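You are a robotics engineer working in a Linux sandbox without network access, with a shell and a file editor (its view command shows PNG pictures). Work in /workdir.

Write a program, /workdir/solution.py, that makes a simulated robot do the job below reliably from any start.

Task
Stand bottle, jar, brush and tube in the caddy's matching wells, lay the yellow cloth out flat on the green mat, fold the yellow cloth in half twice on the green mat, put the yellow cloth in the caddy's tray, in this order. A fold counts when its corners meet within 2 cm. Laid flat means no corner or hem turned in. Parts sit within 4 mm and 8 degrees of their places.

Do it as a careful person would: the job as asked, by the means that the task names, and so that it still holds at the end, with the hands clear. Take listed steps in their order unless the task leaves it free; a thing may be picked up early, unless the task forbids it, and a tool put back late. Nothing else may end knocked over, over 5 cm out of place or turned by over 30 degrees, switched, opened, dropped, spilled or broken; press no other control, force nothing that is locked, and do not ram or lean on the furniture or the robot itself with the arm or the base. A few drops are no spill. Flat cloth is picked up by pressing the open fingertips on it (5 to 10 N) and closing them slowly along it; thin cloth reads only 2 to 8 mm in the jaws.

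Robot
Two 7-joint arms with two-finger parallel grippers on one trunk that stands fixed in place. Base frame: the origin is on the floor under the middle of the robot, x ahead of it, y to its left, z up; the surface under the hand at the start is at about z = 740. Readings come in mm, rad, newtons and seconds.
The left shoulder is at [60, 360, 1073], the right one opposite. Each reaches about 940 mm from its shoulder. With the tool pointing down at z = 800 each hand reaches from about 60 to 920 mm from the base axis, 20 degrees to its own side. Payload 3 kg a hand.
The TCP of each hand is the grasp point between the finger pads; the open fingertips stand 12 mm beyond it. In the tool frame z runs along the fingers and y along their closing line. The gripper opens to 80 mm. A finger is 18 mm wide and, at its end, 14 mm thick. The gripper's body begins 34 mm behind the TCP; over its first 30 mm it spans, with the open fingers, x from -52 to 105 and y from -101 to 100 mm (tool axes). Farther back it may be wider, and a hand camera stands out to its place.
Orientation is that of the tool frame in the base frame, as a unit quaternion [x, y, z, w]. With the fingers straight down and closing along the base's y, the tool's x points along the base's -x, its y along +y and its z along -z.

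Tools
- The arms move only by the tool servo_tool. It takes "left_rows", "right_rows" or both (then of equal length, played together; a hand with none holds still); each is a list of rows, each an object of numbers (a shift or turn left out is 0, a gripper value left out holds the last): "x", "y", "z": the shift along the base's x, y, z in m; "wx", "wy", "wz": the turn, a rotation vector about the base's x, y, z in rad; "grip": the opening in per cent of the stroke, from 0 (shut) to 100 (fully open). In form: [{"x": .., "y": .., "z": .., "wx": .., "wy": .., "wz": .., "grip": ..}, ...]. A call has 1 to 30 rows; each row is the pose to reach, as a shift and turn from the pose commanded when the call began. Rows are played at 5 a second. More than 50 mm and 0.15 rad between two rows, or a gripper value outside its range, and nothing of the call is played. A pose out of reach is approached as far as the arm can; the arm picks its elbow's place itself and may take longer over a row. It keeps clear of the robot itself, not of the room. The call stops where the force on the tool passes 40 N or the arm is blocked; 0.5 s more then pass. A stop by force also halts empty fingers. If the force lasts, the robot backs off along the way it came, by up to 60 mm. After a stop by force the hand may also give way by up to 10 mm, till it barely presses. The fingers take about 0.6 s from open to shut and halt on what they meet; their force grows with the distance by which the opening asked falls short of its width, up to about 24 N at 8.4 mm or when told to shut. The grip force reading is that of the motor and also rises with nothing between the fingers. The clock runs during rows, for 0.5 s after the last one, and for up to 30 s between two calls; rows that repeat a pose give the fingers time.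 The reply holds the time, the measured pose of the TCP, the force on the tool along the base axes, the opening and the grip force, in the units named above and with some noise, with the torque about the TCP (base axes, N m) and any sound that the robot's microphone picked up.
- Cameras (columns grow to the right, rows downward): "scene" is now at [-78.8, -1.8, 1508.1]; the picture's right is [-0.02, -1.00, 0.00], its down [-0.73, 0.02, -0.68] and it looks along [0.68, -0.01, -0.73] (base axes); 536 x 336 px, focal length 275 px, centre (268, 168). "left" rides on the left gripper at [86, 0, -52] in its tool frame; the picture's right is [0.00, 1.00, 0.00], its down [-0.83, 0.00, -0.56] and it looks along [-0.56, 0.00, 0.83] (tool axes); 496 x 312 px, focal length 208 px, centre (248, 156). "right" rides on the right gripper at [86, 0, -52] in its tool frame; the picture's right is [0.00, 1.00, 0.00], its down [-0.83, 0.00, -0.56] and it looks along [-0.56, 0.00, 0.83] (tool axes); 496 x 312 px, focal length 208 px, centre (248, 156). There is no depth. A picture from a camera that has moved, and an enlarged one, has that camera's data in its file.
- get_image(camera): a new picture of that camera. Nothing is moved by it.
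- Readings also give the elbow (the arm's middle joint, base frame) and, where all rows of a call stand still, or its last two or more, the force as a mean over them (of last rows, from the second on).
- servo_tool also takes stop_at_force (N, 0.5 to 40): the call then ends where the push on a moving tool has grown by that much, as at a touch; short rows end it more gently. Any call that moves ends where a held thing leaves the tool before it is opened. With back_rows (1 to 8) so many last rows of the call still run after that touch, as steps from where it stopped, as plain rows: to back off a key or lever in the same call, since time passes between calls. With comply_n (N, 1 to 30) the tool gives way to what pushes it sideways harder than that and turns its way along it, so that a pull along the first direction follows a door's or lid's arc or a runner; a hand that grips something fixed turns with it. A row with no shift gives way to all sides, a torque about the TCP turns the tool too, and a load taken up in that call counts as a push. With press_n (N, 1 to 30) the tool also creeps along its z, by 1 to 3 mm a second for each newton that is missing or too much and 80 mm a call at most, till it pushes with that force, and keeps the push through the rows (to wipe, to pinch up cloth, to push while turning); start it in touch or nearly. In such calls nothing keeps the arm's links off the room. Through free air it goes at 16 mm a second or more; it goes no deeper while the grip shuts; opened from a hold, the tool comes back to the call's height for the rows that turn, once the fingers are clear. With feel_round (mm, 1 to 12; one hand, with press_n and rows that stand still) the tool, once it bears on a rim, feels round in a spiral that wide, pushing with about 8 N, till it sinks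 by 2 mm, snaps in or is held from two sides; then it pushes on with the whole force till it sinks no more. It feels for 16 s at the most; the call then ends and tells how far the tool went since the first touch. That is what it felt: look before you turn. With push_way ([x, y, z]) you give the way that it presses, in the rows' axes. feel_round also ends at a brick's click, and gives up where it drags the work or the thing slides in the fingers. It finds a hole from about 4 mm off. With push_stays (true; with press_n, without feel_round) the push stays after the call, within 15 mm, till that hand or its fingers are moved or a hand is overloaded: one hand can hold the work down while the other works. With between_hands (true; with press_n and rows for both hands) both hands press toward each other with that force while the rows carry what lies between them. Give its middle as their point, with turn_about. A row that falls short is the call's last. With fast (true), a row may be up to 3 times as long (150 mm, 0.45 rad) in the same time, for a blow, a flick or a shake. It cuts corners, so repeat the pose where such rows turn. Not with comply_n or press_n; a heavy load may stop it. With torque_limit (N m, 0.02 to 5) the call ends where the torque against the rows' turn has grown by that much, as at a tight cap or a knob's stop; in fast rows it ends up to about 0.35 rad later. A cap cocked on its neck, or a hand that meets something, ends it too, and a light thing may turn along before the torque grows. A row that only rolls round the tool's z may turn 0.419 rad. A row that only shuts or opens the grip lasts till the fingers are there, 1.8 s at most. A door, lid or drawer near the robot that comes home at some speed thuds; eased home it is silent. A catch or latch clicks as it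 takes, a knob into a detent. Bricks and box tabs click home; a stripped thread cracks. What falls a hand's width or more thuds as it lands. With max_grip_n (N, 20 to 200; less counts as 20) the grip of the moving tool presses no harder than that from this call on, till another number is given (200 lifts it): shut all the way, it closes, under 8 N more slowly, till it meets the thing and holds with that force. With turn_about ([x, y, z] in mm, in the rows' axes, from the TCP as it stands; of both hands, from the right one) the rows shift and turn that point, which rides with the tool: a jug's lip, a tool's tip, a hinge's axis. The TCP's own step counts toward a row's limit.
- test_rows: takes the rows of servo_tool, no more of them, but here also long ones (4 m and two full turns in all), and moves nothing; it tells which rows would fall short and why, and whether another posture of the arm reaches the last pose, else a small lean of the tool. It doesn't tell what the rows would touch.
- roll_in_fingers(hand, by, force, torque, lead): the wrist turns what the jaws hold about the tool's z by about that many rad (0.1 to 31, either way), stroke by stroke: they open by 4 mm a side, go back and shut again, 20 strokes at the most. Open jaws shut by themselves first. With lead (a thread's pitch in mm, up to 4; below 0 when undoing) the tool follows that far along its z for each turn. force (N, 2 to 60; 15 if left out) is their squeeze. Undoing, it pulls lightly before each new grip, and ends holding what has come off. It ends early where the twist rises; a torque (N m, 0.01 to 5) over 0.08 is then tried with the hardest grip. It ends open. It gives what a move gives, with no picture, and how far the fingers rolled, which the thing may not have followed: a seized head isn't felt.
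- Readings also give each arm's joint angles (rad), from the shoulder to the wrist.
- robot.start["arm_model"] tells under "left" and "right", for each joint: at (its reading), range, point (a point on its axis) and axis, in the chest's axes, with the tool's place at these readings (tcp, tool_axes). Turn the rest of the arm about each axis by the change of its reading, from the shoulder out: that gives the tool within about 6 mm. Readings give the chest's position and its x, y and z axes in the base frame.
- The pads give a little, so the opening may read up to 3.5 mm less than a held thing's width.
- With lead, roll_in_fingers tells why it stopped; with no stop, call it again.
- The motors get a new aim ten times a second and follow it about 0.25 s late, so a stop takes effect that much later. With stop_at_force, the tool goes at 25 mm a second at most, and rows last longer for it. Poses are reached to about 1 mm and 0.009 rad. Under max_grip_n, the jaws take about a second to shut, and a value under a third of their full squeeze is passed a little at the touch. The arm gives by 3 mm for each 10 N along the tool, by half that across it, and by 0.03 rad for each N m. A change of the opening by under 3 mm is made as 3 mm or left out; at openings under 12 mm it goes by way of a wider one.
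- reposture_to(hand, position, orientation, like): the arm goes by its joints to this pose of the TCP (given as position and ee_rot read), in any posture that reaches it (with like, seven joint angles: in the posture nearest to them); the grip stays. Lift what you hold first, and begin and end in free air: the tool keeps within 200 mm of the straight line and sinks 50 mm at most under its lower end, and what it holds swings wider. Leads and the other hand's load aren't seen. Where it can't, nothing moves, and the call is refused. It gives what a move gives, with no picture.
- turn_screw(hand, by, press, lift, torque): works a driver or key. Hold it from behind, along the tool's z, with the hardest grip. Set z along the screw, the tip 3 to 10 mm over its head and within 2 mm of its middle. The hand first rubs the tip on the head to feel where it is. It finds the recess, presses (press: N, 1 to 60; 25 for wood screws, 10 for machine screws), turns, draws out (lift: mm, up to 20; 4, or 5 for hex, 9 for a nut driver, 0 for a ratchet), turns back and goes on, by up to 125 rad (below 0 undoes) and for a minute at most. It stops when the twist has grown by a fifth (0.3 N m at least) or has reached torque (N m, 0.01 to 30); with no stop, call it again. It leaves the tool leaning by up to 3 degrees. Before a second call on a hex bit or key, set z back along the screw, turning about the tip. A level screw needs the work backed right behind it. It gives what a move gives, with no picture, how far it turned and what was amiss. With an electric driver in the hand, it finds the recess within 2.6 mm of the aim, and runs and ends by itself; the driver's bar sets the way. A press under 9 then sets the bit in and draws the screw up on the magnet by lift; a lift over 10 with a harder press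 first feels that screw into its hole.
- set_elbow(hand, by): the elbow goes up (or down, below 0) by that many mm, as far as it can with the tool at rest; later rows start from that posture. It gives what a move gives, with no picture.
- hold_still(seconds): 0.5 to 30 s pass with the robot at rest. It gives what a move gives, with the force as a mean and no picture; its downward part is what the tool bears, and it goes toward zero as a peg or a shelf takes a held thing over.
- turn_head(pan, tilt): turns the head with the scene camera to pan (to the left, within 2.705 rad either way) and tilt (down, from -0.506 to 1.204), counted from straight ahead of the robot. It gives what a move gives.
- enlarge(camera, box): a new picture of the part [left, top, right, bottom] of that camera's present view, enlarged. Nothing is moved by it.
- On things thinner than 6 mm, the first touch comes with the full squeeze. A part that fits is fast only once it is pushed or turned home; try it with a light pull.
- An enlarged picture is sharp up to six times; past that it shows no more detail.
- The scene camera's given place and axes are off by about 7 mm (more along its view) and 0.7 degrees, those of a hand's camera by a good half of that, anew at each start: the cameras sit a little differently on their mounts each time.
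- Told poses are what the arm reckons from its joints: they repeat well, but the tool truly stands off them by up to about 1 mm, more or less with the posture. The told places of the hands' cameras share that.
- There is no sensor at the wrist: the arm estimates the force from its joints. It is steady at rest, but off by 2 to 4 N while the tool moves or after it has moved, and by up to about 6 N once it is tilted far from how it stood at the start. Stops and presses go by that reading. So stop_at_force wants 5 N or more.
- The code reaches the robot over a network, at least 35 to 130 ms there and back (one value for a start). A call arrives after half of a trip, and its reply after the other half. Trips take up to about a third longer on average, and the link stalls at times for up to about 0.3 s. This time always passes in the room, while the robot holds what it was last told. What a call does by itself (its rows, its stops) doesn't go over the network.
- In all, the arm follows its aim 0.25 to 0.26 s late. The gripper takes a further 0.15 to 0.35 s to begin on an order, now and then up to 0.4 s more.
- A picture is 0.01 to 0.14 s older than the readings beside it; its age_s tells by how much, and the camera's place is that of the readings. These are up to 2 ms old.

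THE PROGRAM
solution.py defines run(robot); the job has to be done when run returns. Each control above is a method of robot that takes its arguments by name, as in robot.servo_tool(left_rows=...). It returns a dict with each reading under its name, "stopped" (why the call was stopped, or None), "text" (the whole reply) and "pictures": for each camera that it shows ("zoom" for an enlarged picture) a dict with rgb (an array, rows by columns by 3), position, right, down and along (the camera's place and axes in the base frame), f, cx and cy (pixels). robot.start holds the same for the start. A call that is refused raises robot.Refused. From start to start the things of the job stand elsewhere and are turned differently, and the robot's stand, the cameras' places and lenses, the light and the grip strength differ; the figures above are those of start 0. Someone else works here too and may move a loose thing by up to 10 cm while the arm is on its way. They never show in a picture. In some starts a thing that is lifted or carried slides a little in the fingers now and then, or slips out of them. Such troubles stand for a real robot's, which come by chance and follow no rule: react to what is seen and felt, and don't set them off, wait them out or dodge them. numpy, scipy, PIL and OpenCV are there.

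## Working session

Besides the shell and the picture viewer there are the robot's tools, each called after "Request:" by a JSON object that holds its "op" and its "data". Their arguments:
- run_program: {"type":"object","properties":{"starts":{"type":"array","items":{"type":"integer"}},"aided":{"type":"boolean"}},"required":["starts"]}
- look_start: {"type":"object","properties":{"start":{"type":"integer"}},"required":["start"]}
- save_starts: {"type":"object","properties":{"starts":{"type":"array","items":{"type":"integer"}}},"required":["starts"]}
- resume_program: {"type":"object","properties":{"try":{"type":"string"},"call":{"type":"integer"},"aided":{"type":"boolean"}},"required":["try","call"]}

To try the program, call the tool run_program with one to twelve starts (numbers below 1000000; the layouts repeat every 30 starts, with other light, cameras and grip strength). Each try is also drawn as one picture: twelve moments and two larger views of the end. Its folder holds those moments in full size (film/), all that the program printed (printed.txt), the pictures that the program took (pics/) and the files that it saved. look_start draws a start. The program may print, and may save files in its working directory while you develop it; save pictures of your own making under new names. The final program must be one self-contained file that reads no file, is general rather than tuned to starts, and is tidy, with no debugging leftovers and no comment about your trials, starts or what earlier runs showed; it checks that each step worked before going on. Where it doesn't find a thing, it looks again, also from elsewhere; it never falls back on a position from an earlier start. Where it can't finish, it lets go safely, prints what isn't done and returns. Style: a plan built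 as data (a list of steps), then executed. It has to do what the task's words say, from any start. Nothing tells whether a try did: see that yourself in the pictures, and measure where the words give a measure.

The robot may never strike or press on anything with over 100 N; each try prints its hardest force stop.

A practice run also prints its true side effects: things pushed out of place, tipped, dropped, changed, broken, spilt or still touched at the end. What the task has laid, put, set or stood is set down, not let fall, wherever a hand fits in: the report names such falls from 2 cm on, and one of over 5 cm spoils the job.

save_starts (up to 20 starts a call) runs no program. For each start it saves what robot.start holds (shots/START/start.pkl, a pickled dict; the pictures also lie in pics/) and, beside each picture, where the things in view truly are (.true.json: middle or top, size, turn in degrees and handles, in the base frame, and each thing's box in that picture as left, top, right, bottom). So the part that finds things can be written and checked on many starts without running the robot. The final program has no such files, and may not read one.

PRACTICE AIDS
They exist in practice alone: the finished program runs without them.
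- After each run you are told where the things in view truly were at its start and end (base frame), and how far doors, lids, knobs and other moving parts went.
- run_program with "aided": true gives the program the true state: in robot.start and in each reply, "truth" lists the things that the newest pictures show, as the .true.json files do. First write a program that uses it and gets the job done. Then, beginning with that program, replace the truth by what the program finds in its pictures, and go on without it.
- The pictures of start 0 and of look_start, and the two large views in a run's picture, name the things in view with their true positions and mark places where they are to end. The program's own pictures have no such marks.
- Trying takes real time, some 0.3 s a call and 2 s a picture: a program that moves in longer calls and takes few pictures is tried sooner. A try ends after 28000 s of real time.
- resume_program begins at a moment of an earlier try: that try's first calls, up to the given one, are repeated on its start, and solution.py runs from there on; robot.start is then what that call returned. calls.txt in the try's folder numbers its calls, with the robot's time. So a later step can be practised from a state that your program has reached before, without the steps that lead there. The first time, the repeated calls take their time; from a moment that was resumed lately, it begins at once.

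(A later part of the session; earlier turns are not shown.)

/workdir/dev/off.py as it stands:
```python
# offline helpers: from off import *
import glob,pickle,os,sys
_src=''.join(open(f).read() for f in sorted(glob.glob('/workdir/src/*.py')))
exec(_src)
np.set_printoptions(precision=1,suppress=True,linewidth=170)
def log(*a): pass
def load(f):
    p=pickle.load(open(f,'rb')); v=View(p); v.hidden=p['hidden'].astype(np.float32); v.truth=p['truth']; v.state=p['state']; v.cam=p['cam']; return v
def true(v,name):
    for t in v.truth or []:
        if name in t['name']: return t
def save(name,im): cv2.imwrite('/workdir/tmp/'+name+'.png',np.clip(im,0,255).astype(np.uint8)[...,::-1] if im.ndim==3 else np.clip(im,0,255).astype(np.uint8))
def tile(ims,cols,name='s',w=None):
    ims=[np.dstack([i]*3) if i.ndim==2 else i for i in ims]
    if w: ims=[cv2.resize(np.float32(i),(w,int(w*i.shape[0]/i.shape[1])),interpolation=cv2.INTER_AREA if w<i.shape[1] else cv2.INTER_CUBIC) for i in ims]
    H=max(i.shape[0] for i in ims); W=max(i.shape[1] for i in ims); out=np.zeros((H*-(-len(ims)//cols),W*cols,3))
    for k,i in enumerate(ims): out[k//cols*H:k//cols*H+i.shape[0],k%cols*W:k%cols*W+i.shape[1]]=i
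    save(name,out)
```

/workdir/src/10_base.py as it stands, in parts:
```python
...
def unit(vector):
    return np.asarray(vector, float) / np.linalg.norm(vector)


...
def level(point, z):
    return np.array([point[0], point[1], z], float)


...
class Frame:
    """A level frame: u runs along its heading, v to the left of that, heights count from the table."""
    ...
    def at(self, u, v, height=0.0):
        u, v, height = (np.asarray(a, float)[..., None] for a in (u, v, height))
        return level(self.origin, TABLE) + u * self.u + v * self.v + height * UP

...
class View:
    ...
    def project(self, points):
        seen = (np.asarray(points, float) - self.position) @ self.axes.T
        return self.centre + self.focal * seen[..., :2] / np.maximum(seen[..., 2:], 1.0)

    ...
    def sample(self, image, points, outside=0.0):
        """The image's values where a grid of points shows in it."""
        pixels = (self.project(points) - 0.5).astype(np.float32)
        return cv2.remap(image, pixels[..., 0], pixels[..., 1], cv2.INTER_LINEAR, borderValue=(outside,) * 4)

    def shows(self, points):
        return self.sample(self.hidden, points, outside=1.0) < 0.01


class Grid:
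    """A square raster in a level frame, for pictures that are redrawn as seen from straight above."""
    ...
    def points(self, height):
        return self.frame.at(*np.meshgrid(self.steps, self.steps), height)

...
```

View /workdir/tmp/s.png

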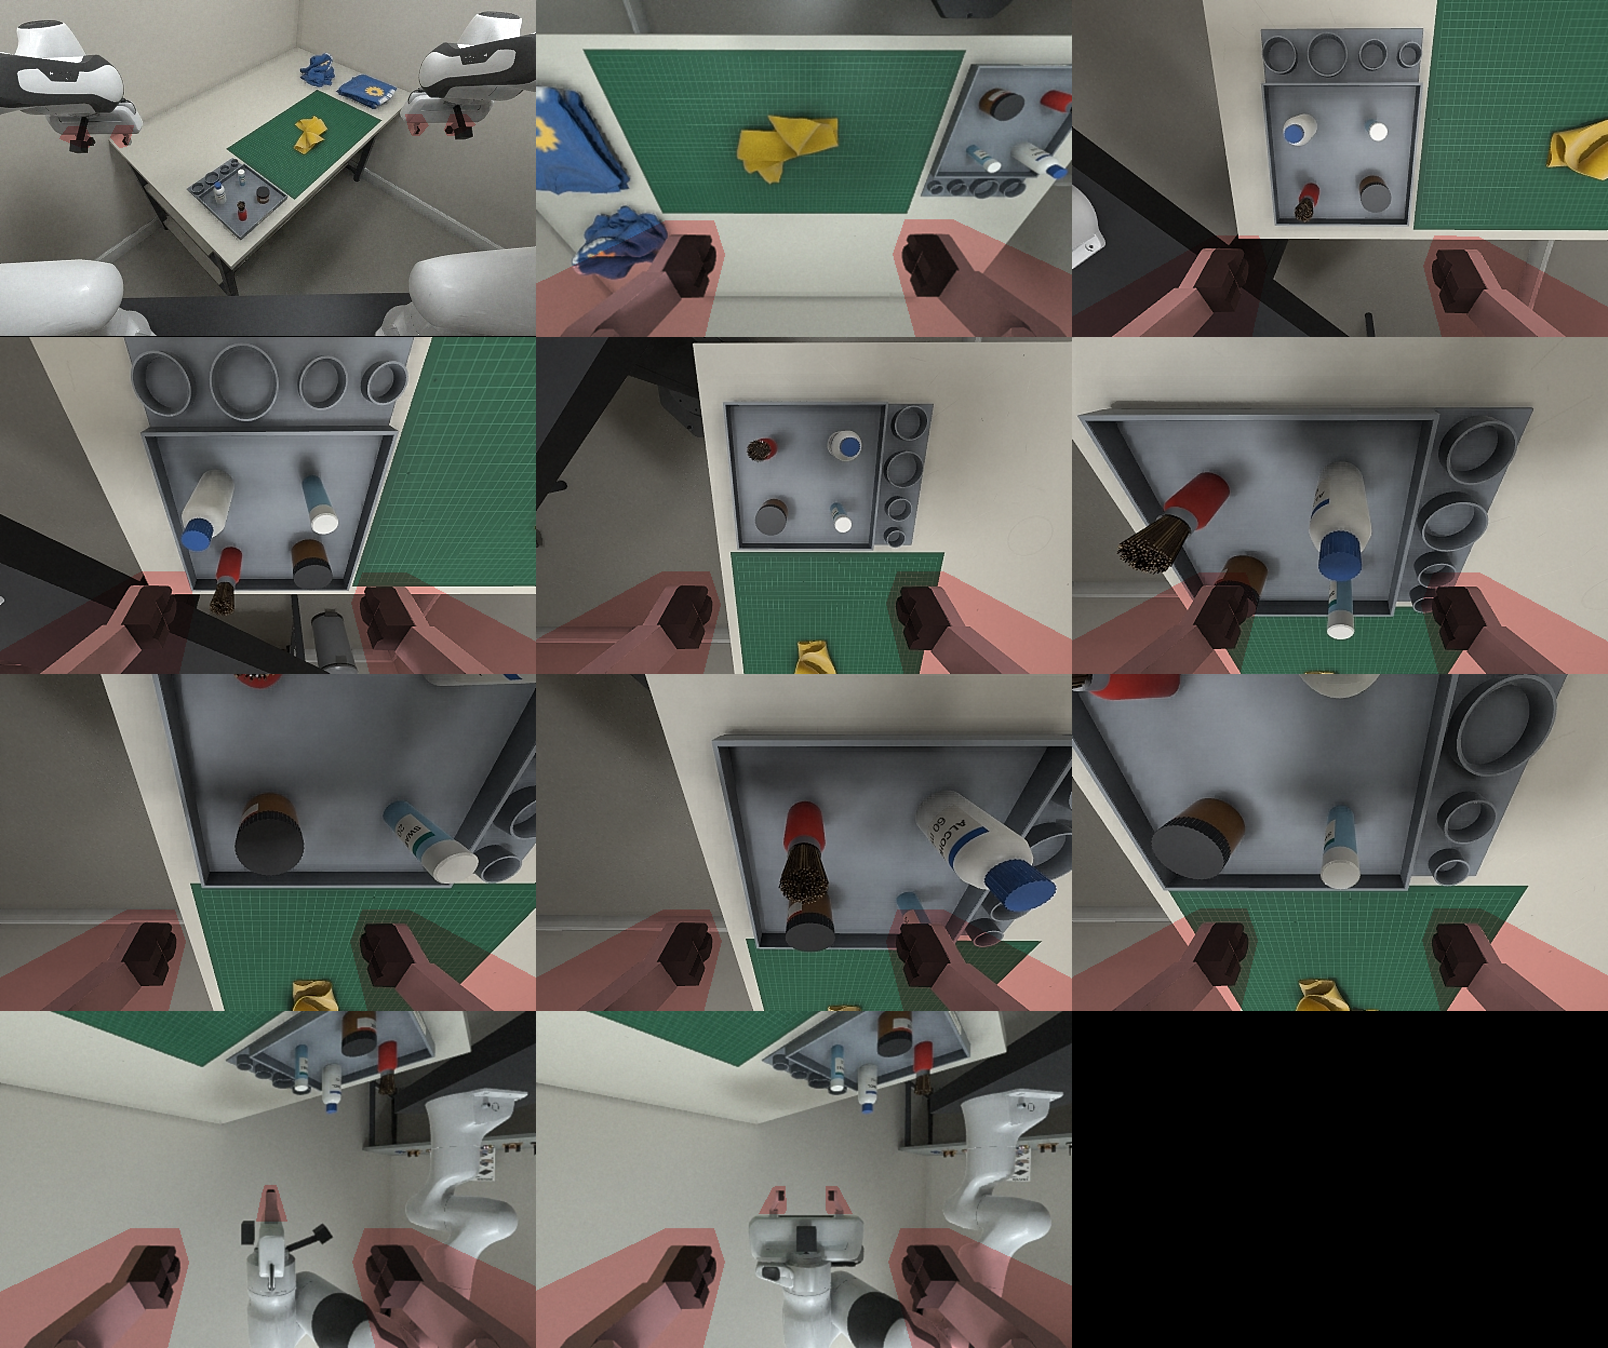

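```bash
cd /workdir/dev; python - <<'E'
from off import *
ims=[]
for s,ks in((0,(9,10)),(17,(9,7))):
    for k in ks:
        v=load(sorted(glob.glob(f'../runs/015_start{s}/views/*.pkl'))[k]); cad=Frame(np.array(true(v,"tray")['top']),-np.pi/4)
        g=Grid(Frame(cad.at(0,100),cad.angle),120,.3); im=v.sample(v.rgb,g.points(22))[::-1][:450].copy()*1.4
        for u in range(-120,121,20): cv2.putText(im,str(u),(int((u+120)/.3),12),0,.4,(255,0,0)); cv2.line(im,(int((u+120)/.3),0),(int((u+120)/.3),25),(255,0,0))
        for w in range(100,221,20): cv2.putText(im,str(w),(0,int((220-w)/.3)),0,.4,(255,0,0)); cv2.line(im,(0,int((220-w)/.3)),(25,int((220-w)/.3)),(255,0,0))
        ims.append(im)
tile(ims,2)
E
```

```text
(no output)
```

View /workdir/tmp/s.png

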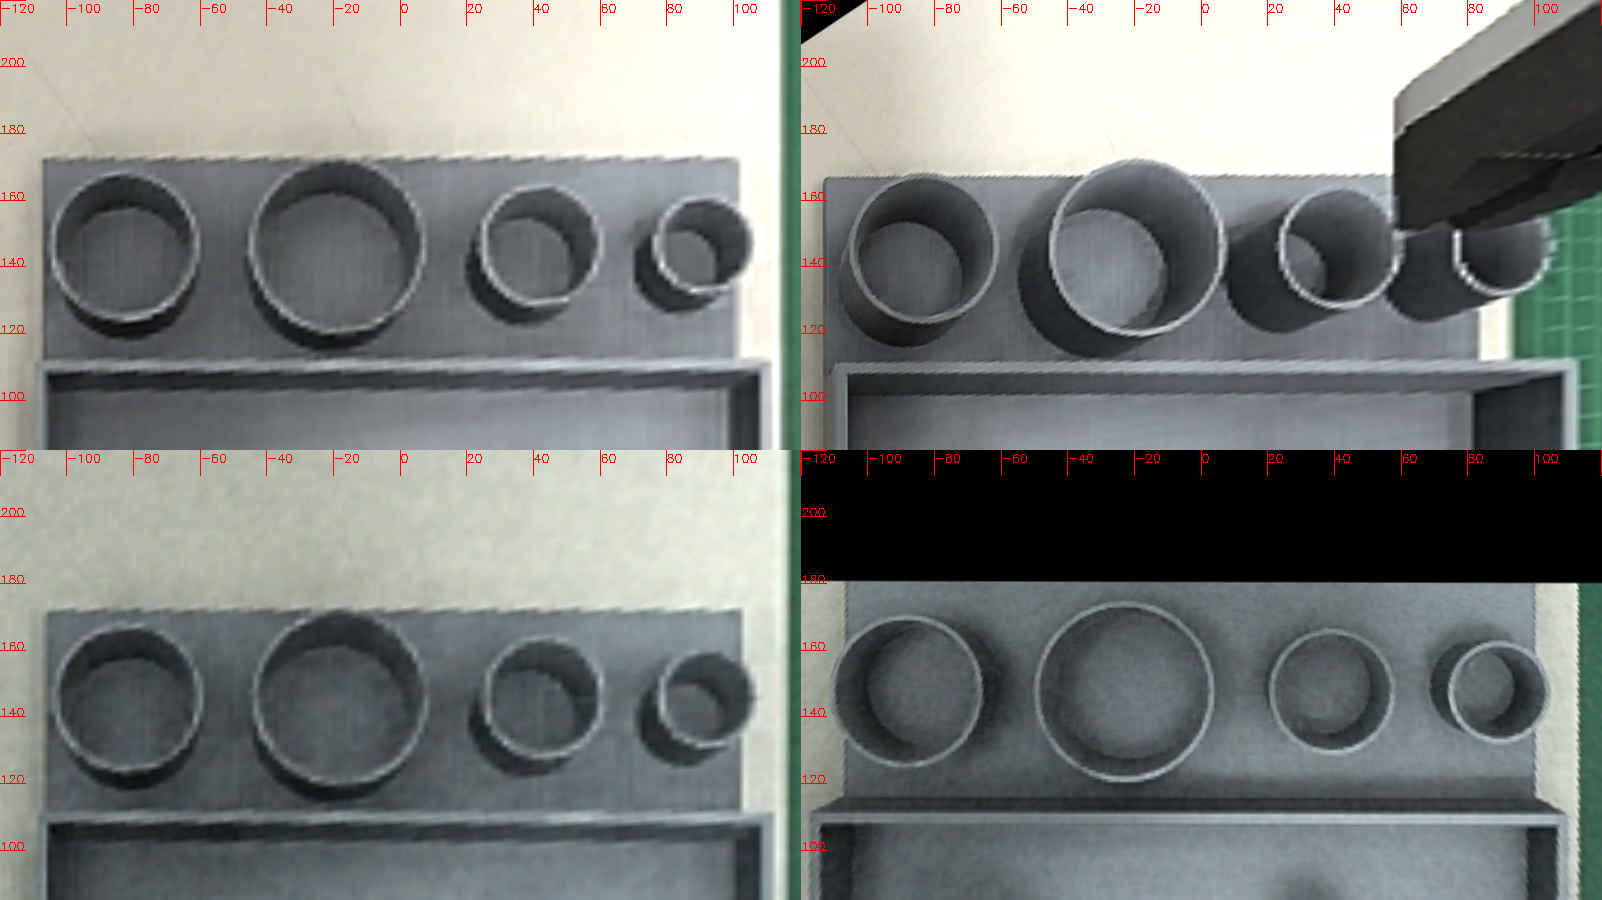

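```bash
cd /workdir/dev; python - <<'E'
from off import *
def ridge(v,g,h):
    im=np.log(v.sample(v.rgb.mean(2),g.points(h))+10); s=1/g.cell
    return cv2.GaussianBlur(im,(0,0),.6*s)-cv2.GaussianBlur(im,(0,0),2*s)
t=np.linspace(0,2*np.pi,72,endpoint=False)
res=[]
for s in (0,1,3,5,8,10,17,24):
    F=sorted(glob.glob(f'../runs/015_start{s}/views/*.pkl'))
    for k in (9,10):
        v=load(F[k]); cad=Frame(np.array(true(v,"tray")['top']),-np.pi/4); g=Grid(cad,200,.5); R=ridge(v,g,22); row=[]
        for u,r in((-82.5,21.5),(-19,25.7),(42,17.7),(91,14.3)):
            f=lambda p:-ndimage.map_coordinates(R,[(p[1]+p[2]*np.sin(t)+200)/.5,(p[0]+p[2]*np.cos(t)+200)/.5],order=1).mean()
            o=optimize.minimize(f,[u,145,r],method='Nelder-Mead',options=dict(initial_simplex=[[u,145,r],[u+1,145,r],[u,146,r],[u,145,r+.5]])); row+=list(o.x)
        if k==9:
            c=R[200:600,200:600]; a=R[250:550].mean(0); b=R[:,250:550].mean(1)
            ex=[(np.argmax(a[lo:lo+24])+lo)/2-200 for lo in(172,604)]+[(np.argmax(b[lo:lo+24])+lo)/2-200 for lo in(172,604)]
        print(s,k,np.array(row),ex if k==9 else ''); res.append(row)
print(np.mean(res[::2],0))
P={'bottle':[(4,18),(60,18),(70,11),(76,11.5),(92,11.5)],'jar':[(4,21),(36,21),(36,22),(47,22)],'brush':[(4,9),(20,11.5),(44,9),(54,9),(82,14)],'tube':[(4,10),(58,10),(58,11),(73,11)]}
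ims=[]
F=sorted(glob.glob(f'../runs/015_start0/views/*.pkl'))
for n,ks in(('bottle',(10,12)),('jar',(11,13)),('brush',(12,10)),('tube',(13,11))):
  for k in ks:
    v=load(F[k]); X=np.array(true(v,n)['centre']); c=v.project(X); K=4; o=np.int32(c-[65,65]); o=np.clip(o,0,[366,182])
    im=cv2.resize(v.rgb[o[1]:o[1]+130,o[0]:o[0]+130],None,fx=K,fy=K,interpolation=cv2.INTER_CUBIC)*1.3
    for h,r in P[n]:
        for q in v.project(level(X,740+h)+r*np.c_[np.cos(t),np.sin(t),0*t])[::2]: cv2.circle(im,tuple(np.int32((q-o)*K)),1,(255,255,0),-1)
    ims.append(im)
tile(ims,4,w=430)
E
```

```text
0 9 [-82.8 146.6  21.7 -18.8 146.8  25.8  42.4 146.9  17.7  91.6 147.1  14.4] [np.float64(-107.0), np.float64(113.0), np.float64(-106.5), np.float64(110.5)]
0 10 [-83.1 145.9  21.7 -19.2 146.1  25.7  41.6 146.1  17.7  90.4 146.1  13.9] 
1 9 [-81.2 141.2  21.3 -17.7 141.4  25.5  43.  141.   17.6  92.1 140.9  14.4] [np.float64(-107.5), np.float64(113.5), np.float64(-111.5), np.float64(105.5)]
1 10 [-82.4 143.2  21.5 -18.6 143.2  25.8  42.1 142.5  17.6  91.5 142.4  13.9] 
3 9 [-82.6 143.8  21.5 -18.9 144.6  25.5  42.  145.3  17.7  91.5 146.   14.2] [np.float64(-106.5), np.float64(113.5), np.float64(-108.0), np.float64(108.5)]
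3 10 [-83.3 144.2  21.6 -19.4 145.2  25.8  41.5 145.6  17.7  90.7 147.1  14.6] 
5 9 [-83.4 144.9  21.7 -19.6 144.8  25.7  41.4 144.5  17.7  90.7 144.4  14.3] [np.float64(-108.5), np.float64(112.0), np.float64(-109.0), np.float64(108.5)]
5 10 [-83.6 144.8  21.6 -19.8 144.6  25.7  41.  144.4  17.7  89.4 143.9  13.9] 
8 9 [-82.  144.7  21.6 -18.2 144.1  25.6  42.5 143.4  17.6  91.5 143.   14.3] [np.float64(-108.0), np.float64(112.0), np.float64(-108.5), np.float64(108.0)]
8 10 [-82.2 144.8  21.5 -18.9 144.1  25.5  41.2 143.3  17.4  89.4 142.3  13.6] 
10 9 [-81.9 143.6  21.4 -18.4 143.9  25.5  42.4 144.1  17.6  91.7 144.3  14.3] [np.float64(-107.0), np.float64(113.0), np.float64(-108.5), np.float64(107.5)]
10 10 [-83.7 143.2  21.5 -20.2 143.7  25.7  40.4 143.6  17.6  89.1 144.8  14.6] 
17 9 [-81.8 146.1  21.6 -17.8 146.3  25.7  43.1 146.1  17.6  92.7 146.1  14.5] [np.float64(-107.5), np.float64(113.5), np.float64(-107.0), np.float64(109.5)]
17 10 [-83.1 145.1  21.6 -19.1 145.3  25.8  42.1 145.   17.7  91.5 145.4  14.5] 
24 9 [-83.3 145.   19.1 -20.4 148.3  25.8  40.6 148.1  17.7  90.1 148.2  14.6] [np.float64(-109.0), np.float64(111.0), np.float64(-105.0), np.float64(111.5)]
24 10 [-83.1 144.8  21.6 -19.7 144.7  25.6  40.4 144.4  17.5  88.3 144.   13.8] 
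[-82.4 144.5  21.2 -18.7 145.   25.6  42.2 144.9  17.6  91.5 145.   14.4]
```

View /workdir/tmp/s.png

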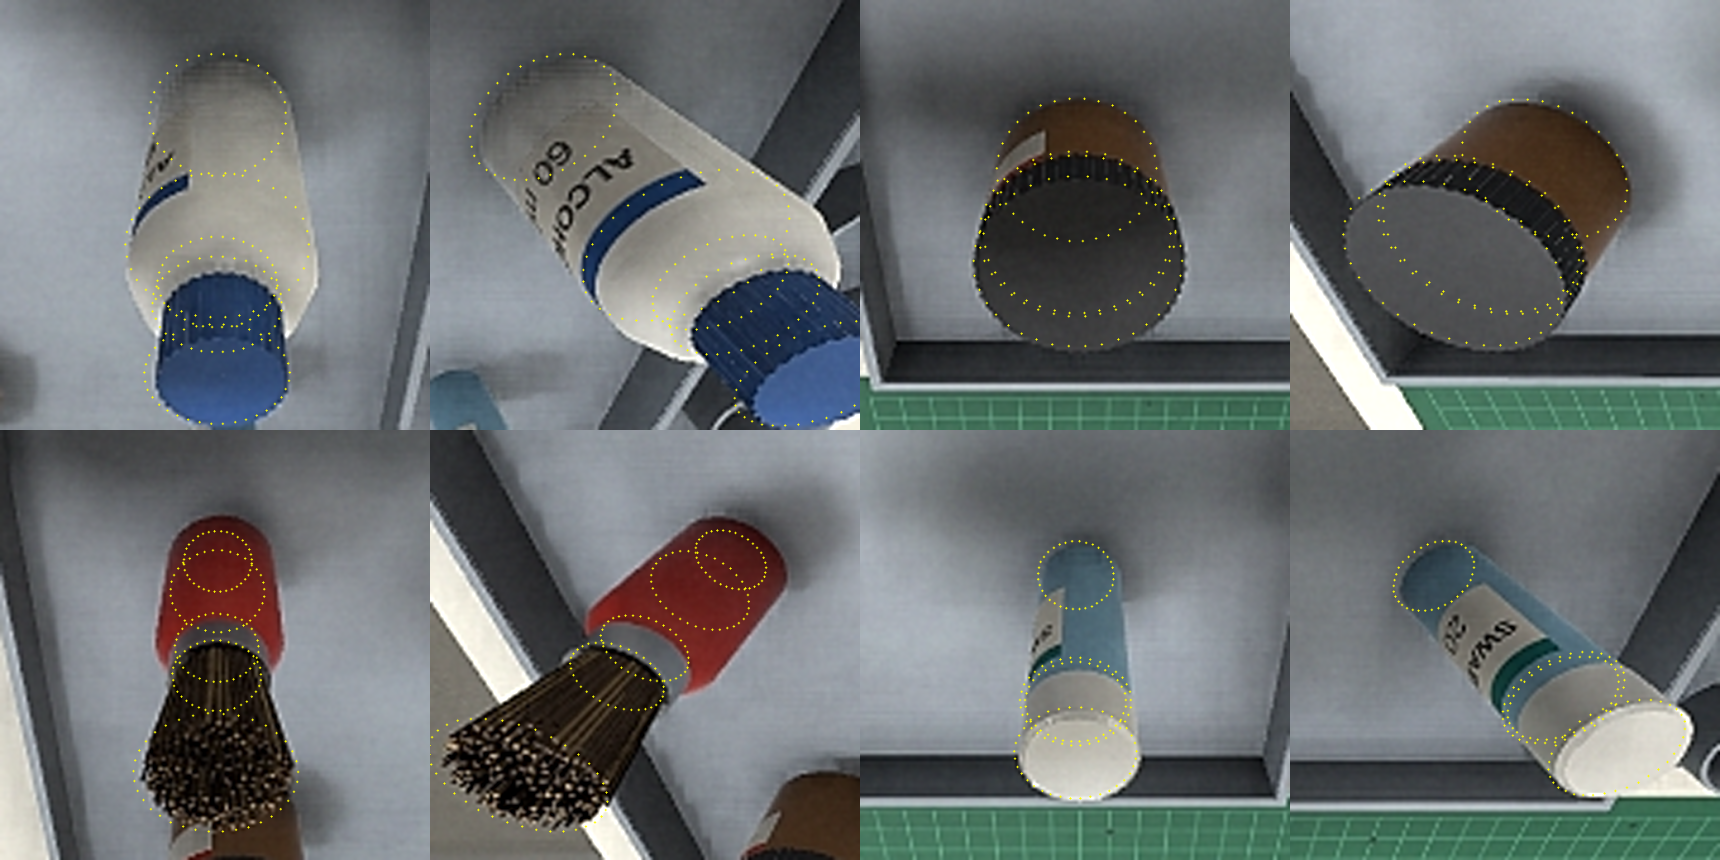

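```bash
cd /workdir/dev
python - <<'E'
from off import *
np.set_printoptions(precision=2)
def white(v):
    L=v.rgb.sum(2); a,b=np.percentile(L,[85,97]); return np.median(v.rgb[(L>=a)&(L<=b)],0)
def feat(c,w):
    c=np.log((c+6)/(w+6)); return np.stack([c.mean(-1),c[...,0]-c[...,1],c[...,2]-c[...,1]],-1)
parts={'bottle':[(92,0),(84,10),(25,18)],'jar':[(47,0),(20,21)],'brush':[(82,0),(20,14),(65,11)],'tube':[(73,0),(12,10.5),(55,10.5)]}
out={}
for s in (0,1,3,5,8,10,17,24):
    F=sorted(glob.glob(f'../runs/015_start{s}/views/*.pkl'))
    print(s,[white(load(F[k])).round().tolist() for k in (0,4,6,9,10,11,12)])
    for k in (0,4,9,10,12):
        v=load(F[k]); w=white(v); B=cv2.GaussianBlur(v.rgb,(0,0),.7); key='scene' if k==0 else 'hand'
        def add(n,X):
            if v.shows(X[None,None])[0,0]: out.setdefault((n,key),[]).append(feat(v.sample(B,X[None,None])[0,0],w))
        cad=Frame(np.array(true(v,"tray")['top']),-np.pi/4)
        add('tray',cad.at(0,0,4)); add('tray',cad.at(0,-80,4)); add('strip',cad.at(15,125,4)); add('mat',cad.at(200,150,0)); add('table',cad.at(-130,100,0)); add('cloth',cad.at(435,40,30))
        for n,P in parts.items():
            if not true(v,n): continue
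            X=np.array(true(v,n)['centre']); a=unit(level(v.position-X,0))
            for h,r in P: add((n,h),level(X,740+h)+r*a)
for k,x in sorted(out.items(),key=str): print(k,len(x),np.median(x,0),np.percentile(x,10,axis=0),np.percentile(x,90,axis=0))
E
```

```text
0 [[189.0, 190.0, 182.0], [187.0, 191.0, 180.0], [169.0, 166.0, 159.0], [184.0, 180.0, 168.0], [189.0, 185.0, 173.0], [151.0, 151.0, 145.0], [168.0, 166.0, 158.0]]
1 [[175.0, 189.0, 196.0], [213.0, 225.0, 230.0], [137.0, 146.0, 145.0], [172.0, 182.0, 177.0], [160.0, 170.0, 165.0], [137.0, 146.0, 143.0], [169.0, 179.0, 176.0]]
3 [[201.0, 211.0, 210.0], [185.0, 179.0, 162.0], [165.0, 173.0, 168.0], [184.0, 191.0, 178.0], [203.0, 209.0, 196.0], [156.0, 162.0, 152.0], [175.0, 182.0, 172.0]]
5 [[201.0, 204.0, 201.0], [194.0, 200.0, 193.0], [184.0, 177.0, 165.0], [243.0, 233.0, 215.0], [227.0, 218.0, 202.0], [212.0, 204.0, 190.0], [196.0, 188.0, 174.0]]
8 [[198.0, 209.0, 199.0], [203.0, 206.0, 182.0], [172.0, 173.0, 158.0], [186.0, 186.0, 166.0], [183.0, 183.0, 163.0], [173.0, 173.0, 156.0], [166.0, 166.0, 150.0]]
10 [[215.0, 231.0, 240.0], [210.0, 219.0, 218.0], [186.0, 193.0, 190.0], [201.0, 207.0, 204.0], [193.0, 198.0, 196.0], [165.0, 171.0, 168.0], [188.0, 194.0, 192.0]]
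17 [[162.0, 162.0, 154.0], [162.0, 164.0, 148.0], [146.0, 150.0, 144.0], [161.0, 164.0, 154.0], [182.0, 186.0, 174.0], [149.0, 153.0, 145.0], [161.0, 165.0, 155.0]]
24 [[190.0, 190.0, 188.0], [191.0, 198.0, 191.0], [160.0, 166.0, 164.0], [159.0, 165.0, 159.0], [160.0, 166.0, 160.0], [140.0, 146.0, 144.0], [147.0, 153.0, 149.0]]
('cloth', 'hand') 8 [-0.81  0.2  -1.18] [-0.84  0.19 -1.2 ] [-0.73  0.21 -1.09]
('cloth', 'scene') 8 [-0.5   0.18 -1.  ] [-0.53  0.16 -1.1 ] [-0.39  0.19 -0.89]
('mat', 'hand') 21 [-0.91 -0.55 -0.17] [-0.98 -0.57 -0.18] [-0.86 -0.53 -0.16]
('mat', 'scene') 8 [-0.98 -0.56 -0.23] [-1.01 -0.58 -0.25] [-0.85 -0.54 -0.18]
('strip', 'hand') 32 [-0.75 -0.07  0.11] [-1.54 -0.36  0.1 ] [-0.55 -0.06  0.45]
('strip', 'scene') 8 [-0.78 -0.06  0.07] [-0.93 -0.06  0.06] [-0.69 -0.05  0.09]
('table', 'hand') 32 [-0.28  0.   -0.01] [-0.38 -0.02 -0.03] [0.05 0.02 0.03]
('table', 'scene') 8 [-0.11  0.01 -0.04] [-0.17  0.   -0.05] [-0.07  0.01 -0.03]
('tray', 'hand') 64 [-0.34 -0.06  0.1 ] [-0.44 -0.07  0.09] [-0.22 -0.05  0.12]
('tray', 'scene') 16 [-0.42 -0.05  0.06] [-0.52 -0.06  0.04] [-0.38 -0.03  0.08]
(('bottle', 25), 'hand') 32 [-0.64 -0.02  0.04] [-0.84 -0.03  0.01] [-0.3  -0.01  0.05]
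(('bottle', 25), 'scene') 8 [-0.56 -0.02  0.01] [-0.68 -0.04 -0.  ] [-0.5  -0.01  0.04]
(('bottle', 84), 'hand') 32 [-1.26 -0.36  0.45] [-1.46 -0.45  0.15] [-0.55 -0.07  0.52]
(('bottle', 84), 'scene') 8 [-0.41 -0.05  0.09] [-0.79 -0.21  0.04] [-0.26 -0.03  0.29]
(('bottle', 92), 'hand') 32 [-0.87 -0.36  0.47] [-1.09 -0.48  0.45] [-0.67 -0.33  0.53]
(('bottle', 92), 'scene') 8 [-0.7  -0.23  0.33] [-0.89 -0.34  0.07] [-0.56 -0.06  0.4 ]
(('brush', 20), 'hand') 32 [-1.53  0.93  0.02] [-1.71  0.51 -0.01] [-1.14  1.02  0.08]
(('brush', 20), 'scene') 8 [-1.18  0.5   0.04] [-1.38  0.21 -0.01] [-0.83  0.83  0.08]
(('brush', 65), 'hand') 28 [-1.57  0.2  -0.22] [-1.82  0.17 -0.26] [-1.44  0.5  -0.05]
(('brush', 65), 'scene') 8 [-1.26  0.19  0.  ] [-1.64  0.05 -0.1 ] [-0.96  0.66  0.03]
(('brush', 82), 'hand') 24 [-1.52  0.13 -0.06] [-2.24  0.1  -0.14] [-1.28  0.16 -0.04]
(('brush', 82), 'scene') 8 [-1.16  0.09 -0.06] [-1.63 -0.04 -0.14] [-0.58  0.19  0.07]
(('jar', 20), 'hand') 30 [-1.41  0.21 -0.18] [-1.64  0.09 -0.31] [-1.1   0.31 -0.06]
(('jar', 20), 'scene') 8 [-1.09  0.07 -0.02] [-1.36 -0.   -0.08] [-0.77  0.14  0.04]
(('jar', 47), 'hand') 24 [-1.08 -0.03  0.08] [-1.23 -0.04  0.05] [-0.69 -0.01  0.09]
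(('jar', 47), 'scene') 8 [-1.2  -0.02  0.05] [-1.31 -0.03  0.02] [-0.89  0.01  0.06]
(('tube', 12), 'hand') 32 [-0.91 -0.29  0.2 ] [-1.08 -0.36  0.16] [-0.68 -0.15  0.47]
(('tube', 12), 'scene') 8 [-0.64 -0.11  0.09] [-0.71 -0.14  0.05] [-0.5  -0.06  0.11]
(('tube', 55), 'hand') 24 [-0.74 -0.28  0.12] [-0.93 -0.3   0.08] [-0.62 -0.15  0.18]
(('tube', 55), 'scene') 8 [-0.64 -0.09  0.03] [-0.76 -0.12 -0.01] [-0.2  -0.04  0.07]
(('tube', 73), 'hand') 24 [ 0.16 -0.01  0.04] [ 0.1  -0.02  0.01] [0.24 0.01 0.05]
(('tube', 73), 'scene') 8 [-0.08 -0.01  0.02] [-0.62 -0.06 -0.  ] [0.13 0.01 0.04]
```

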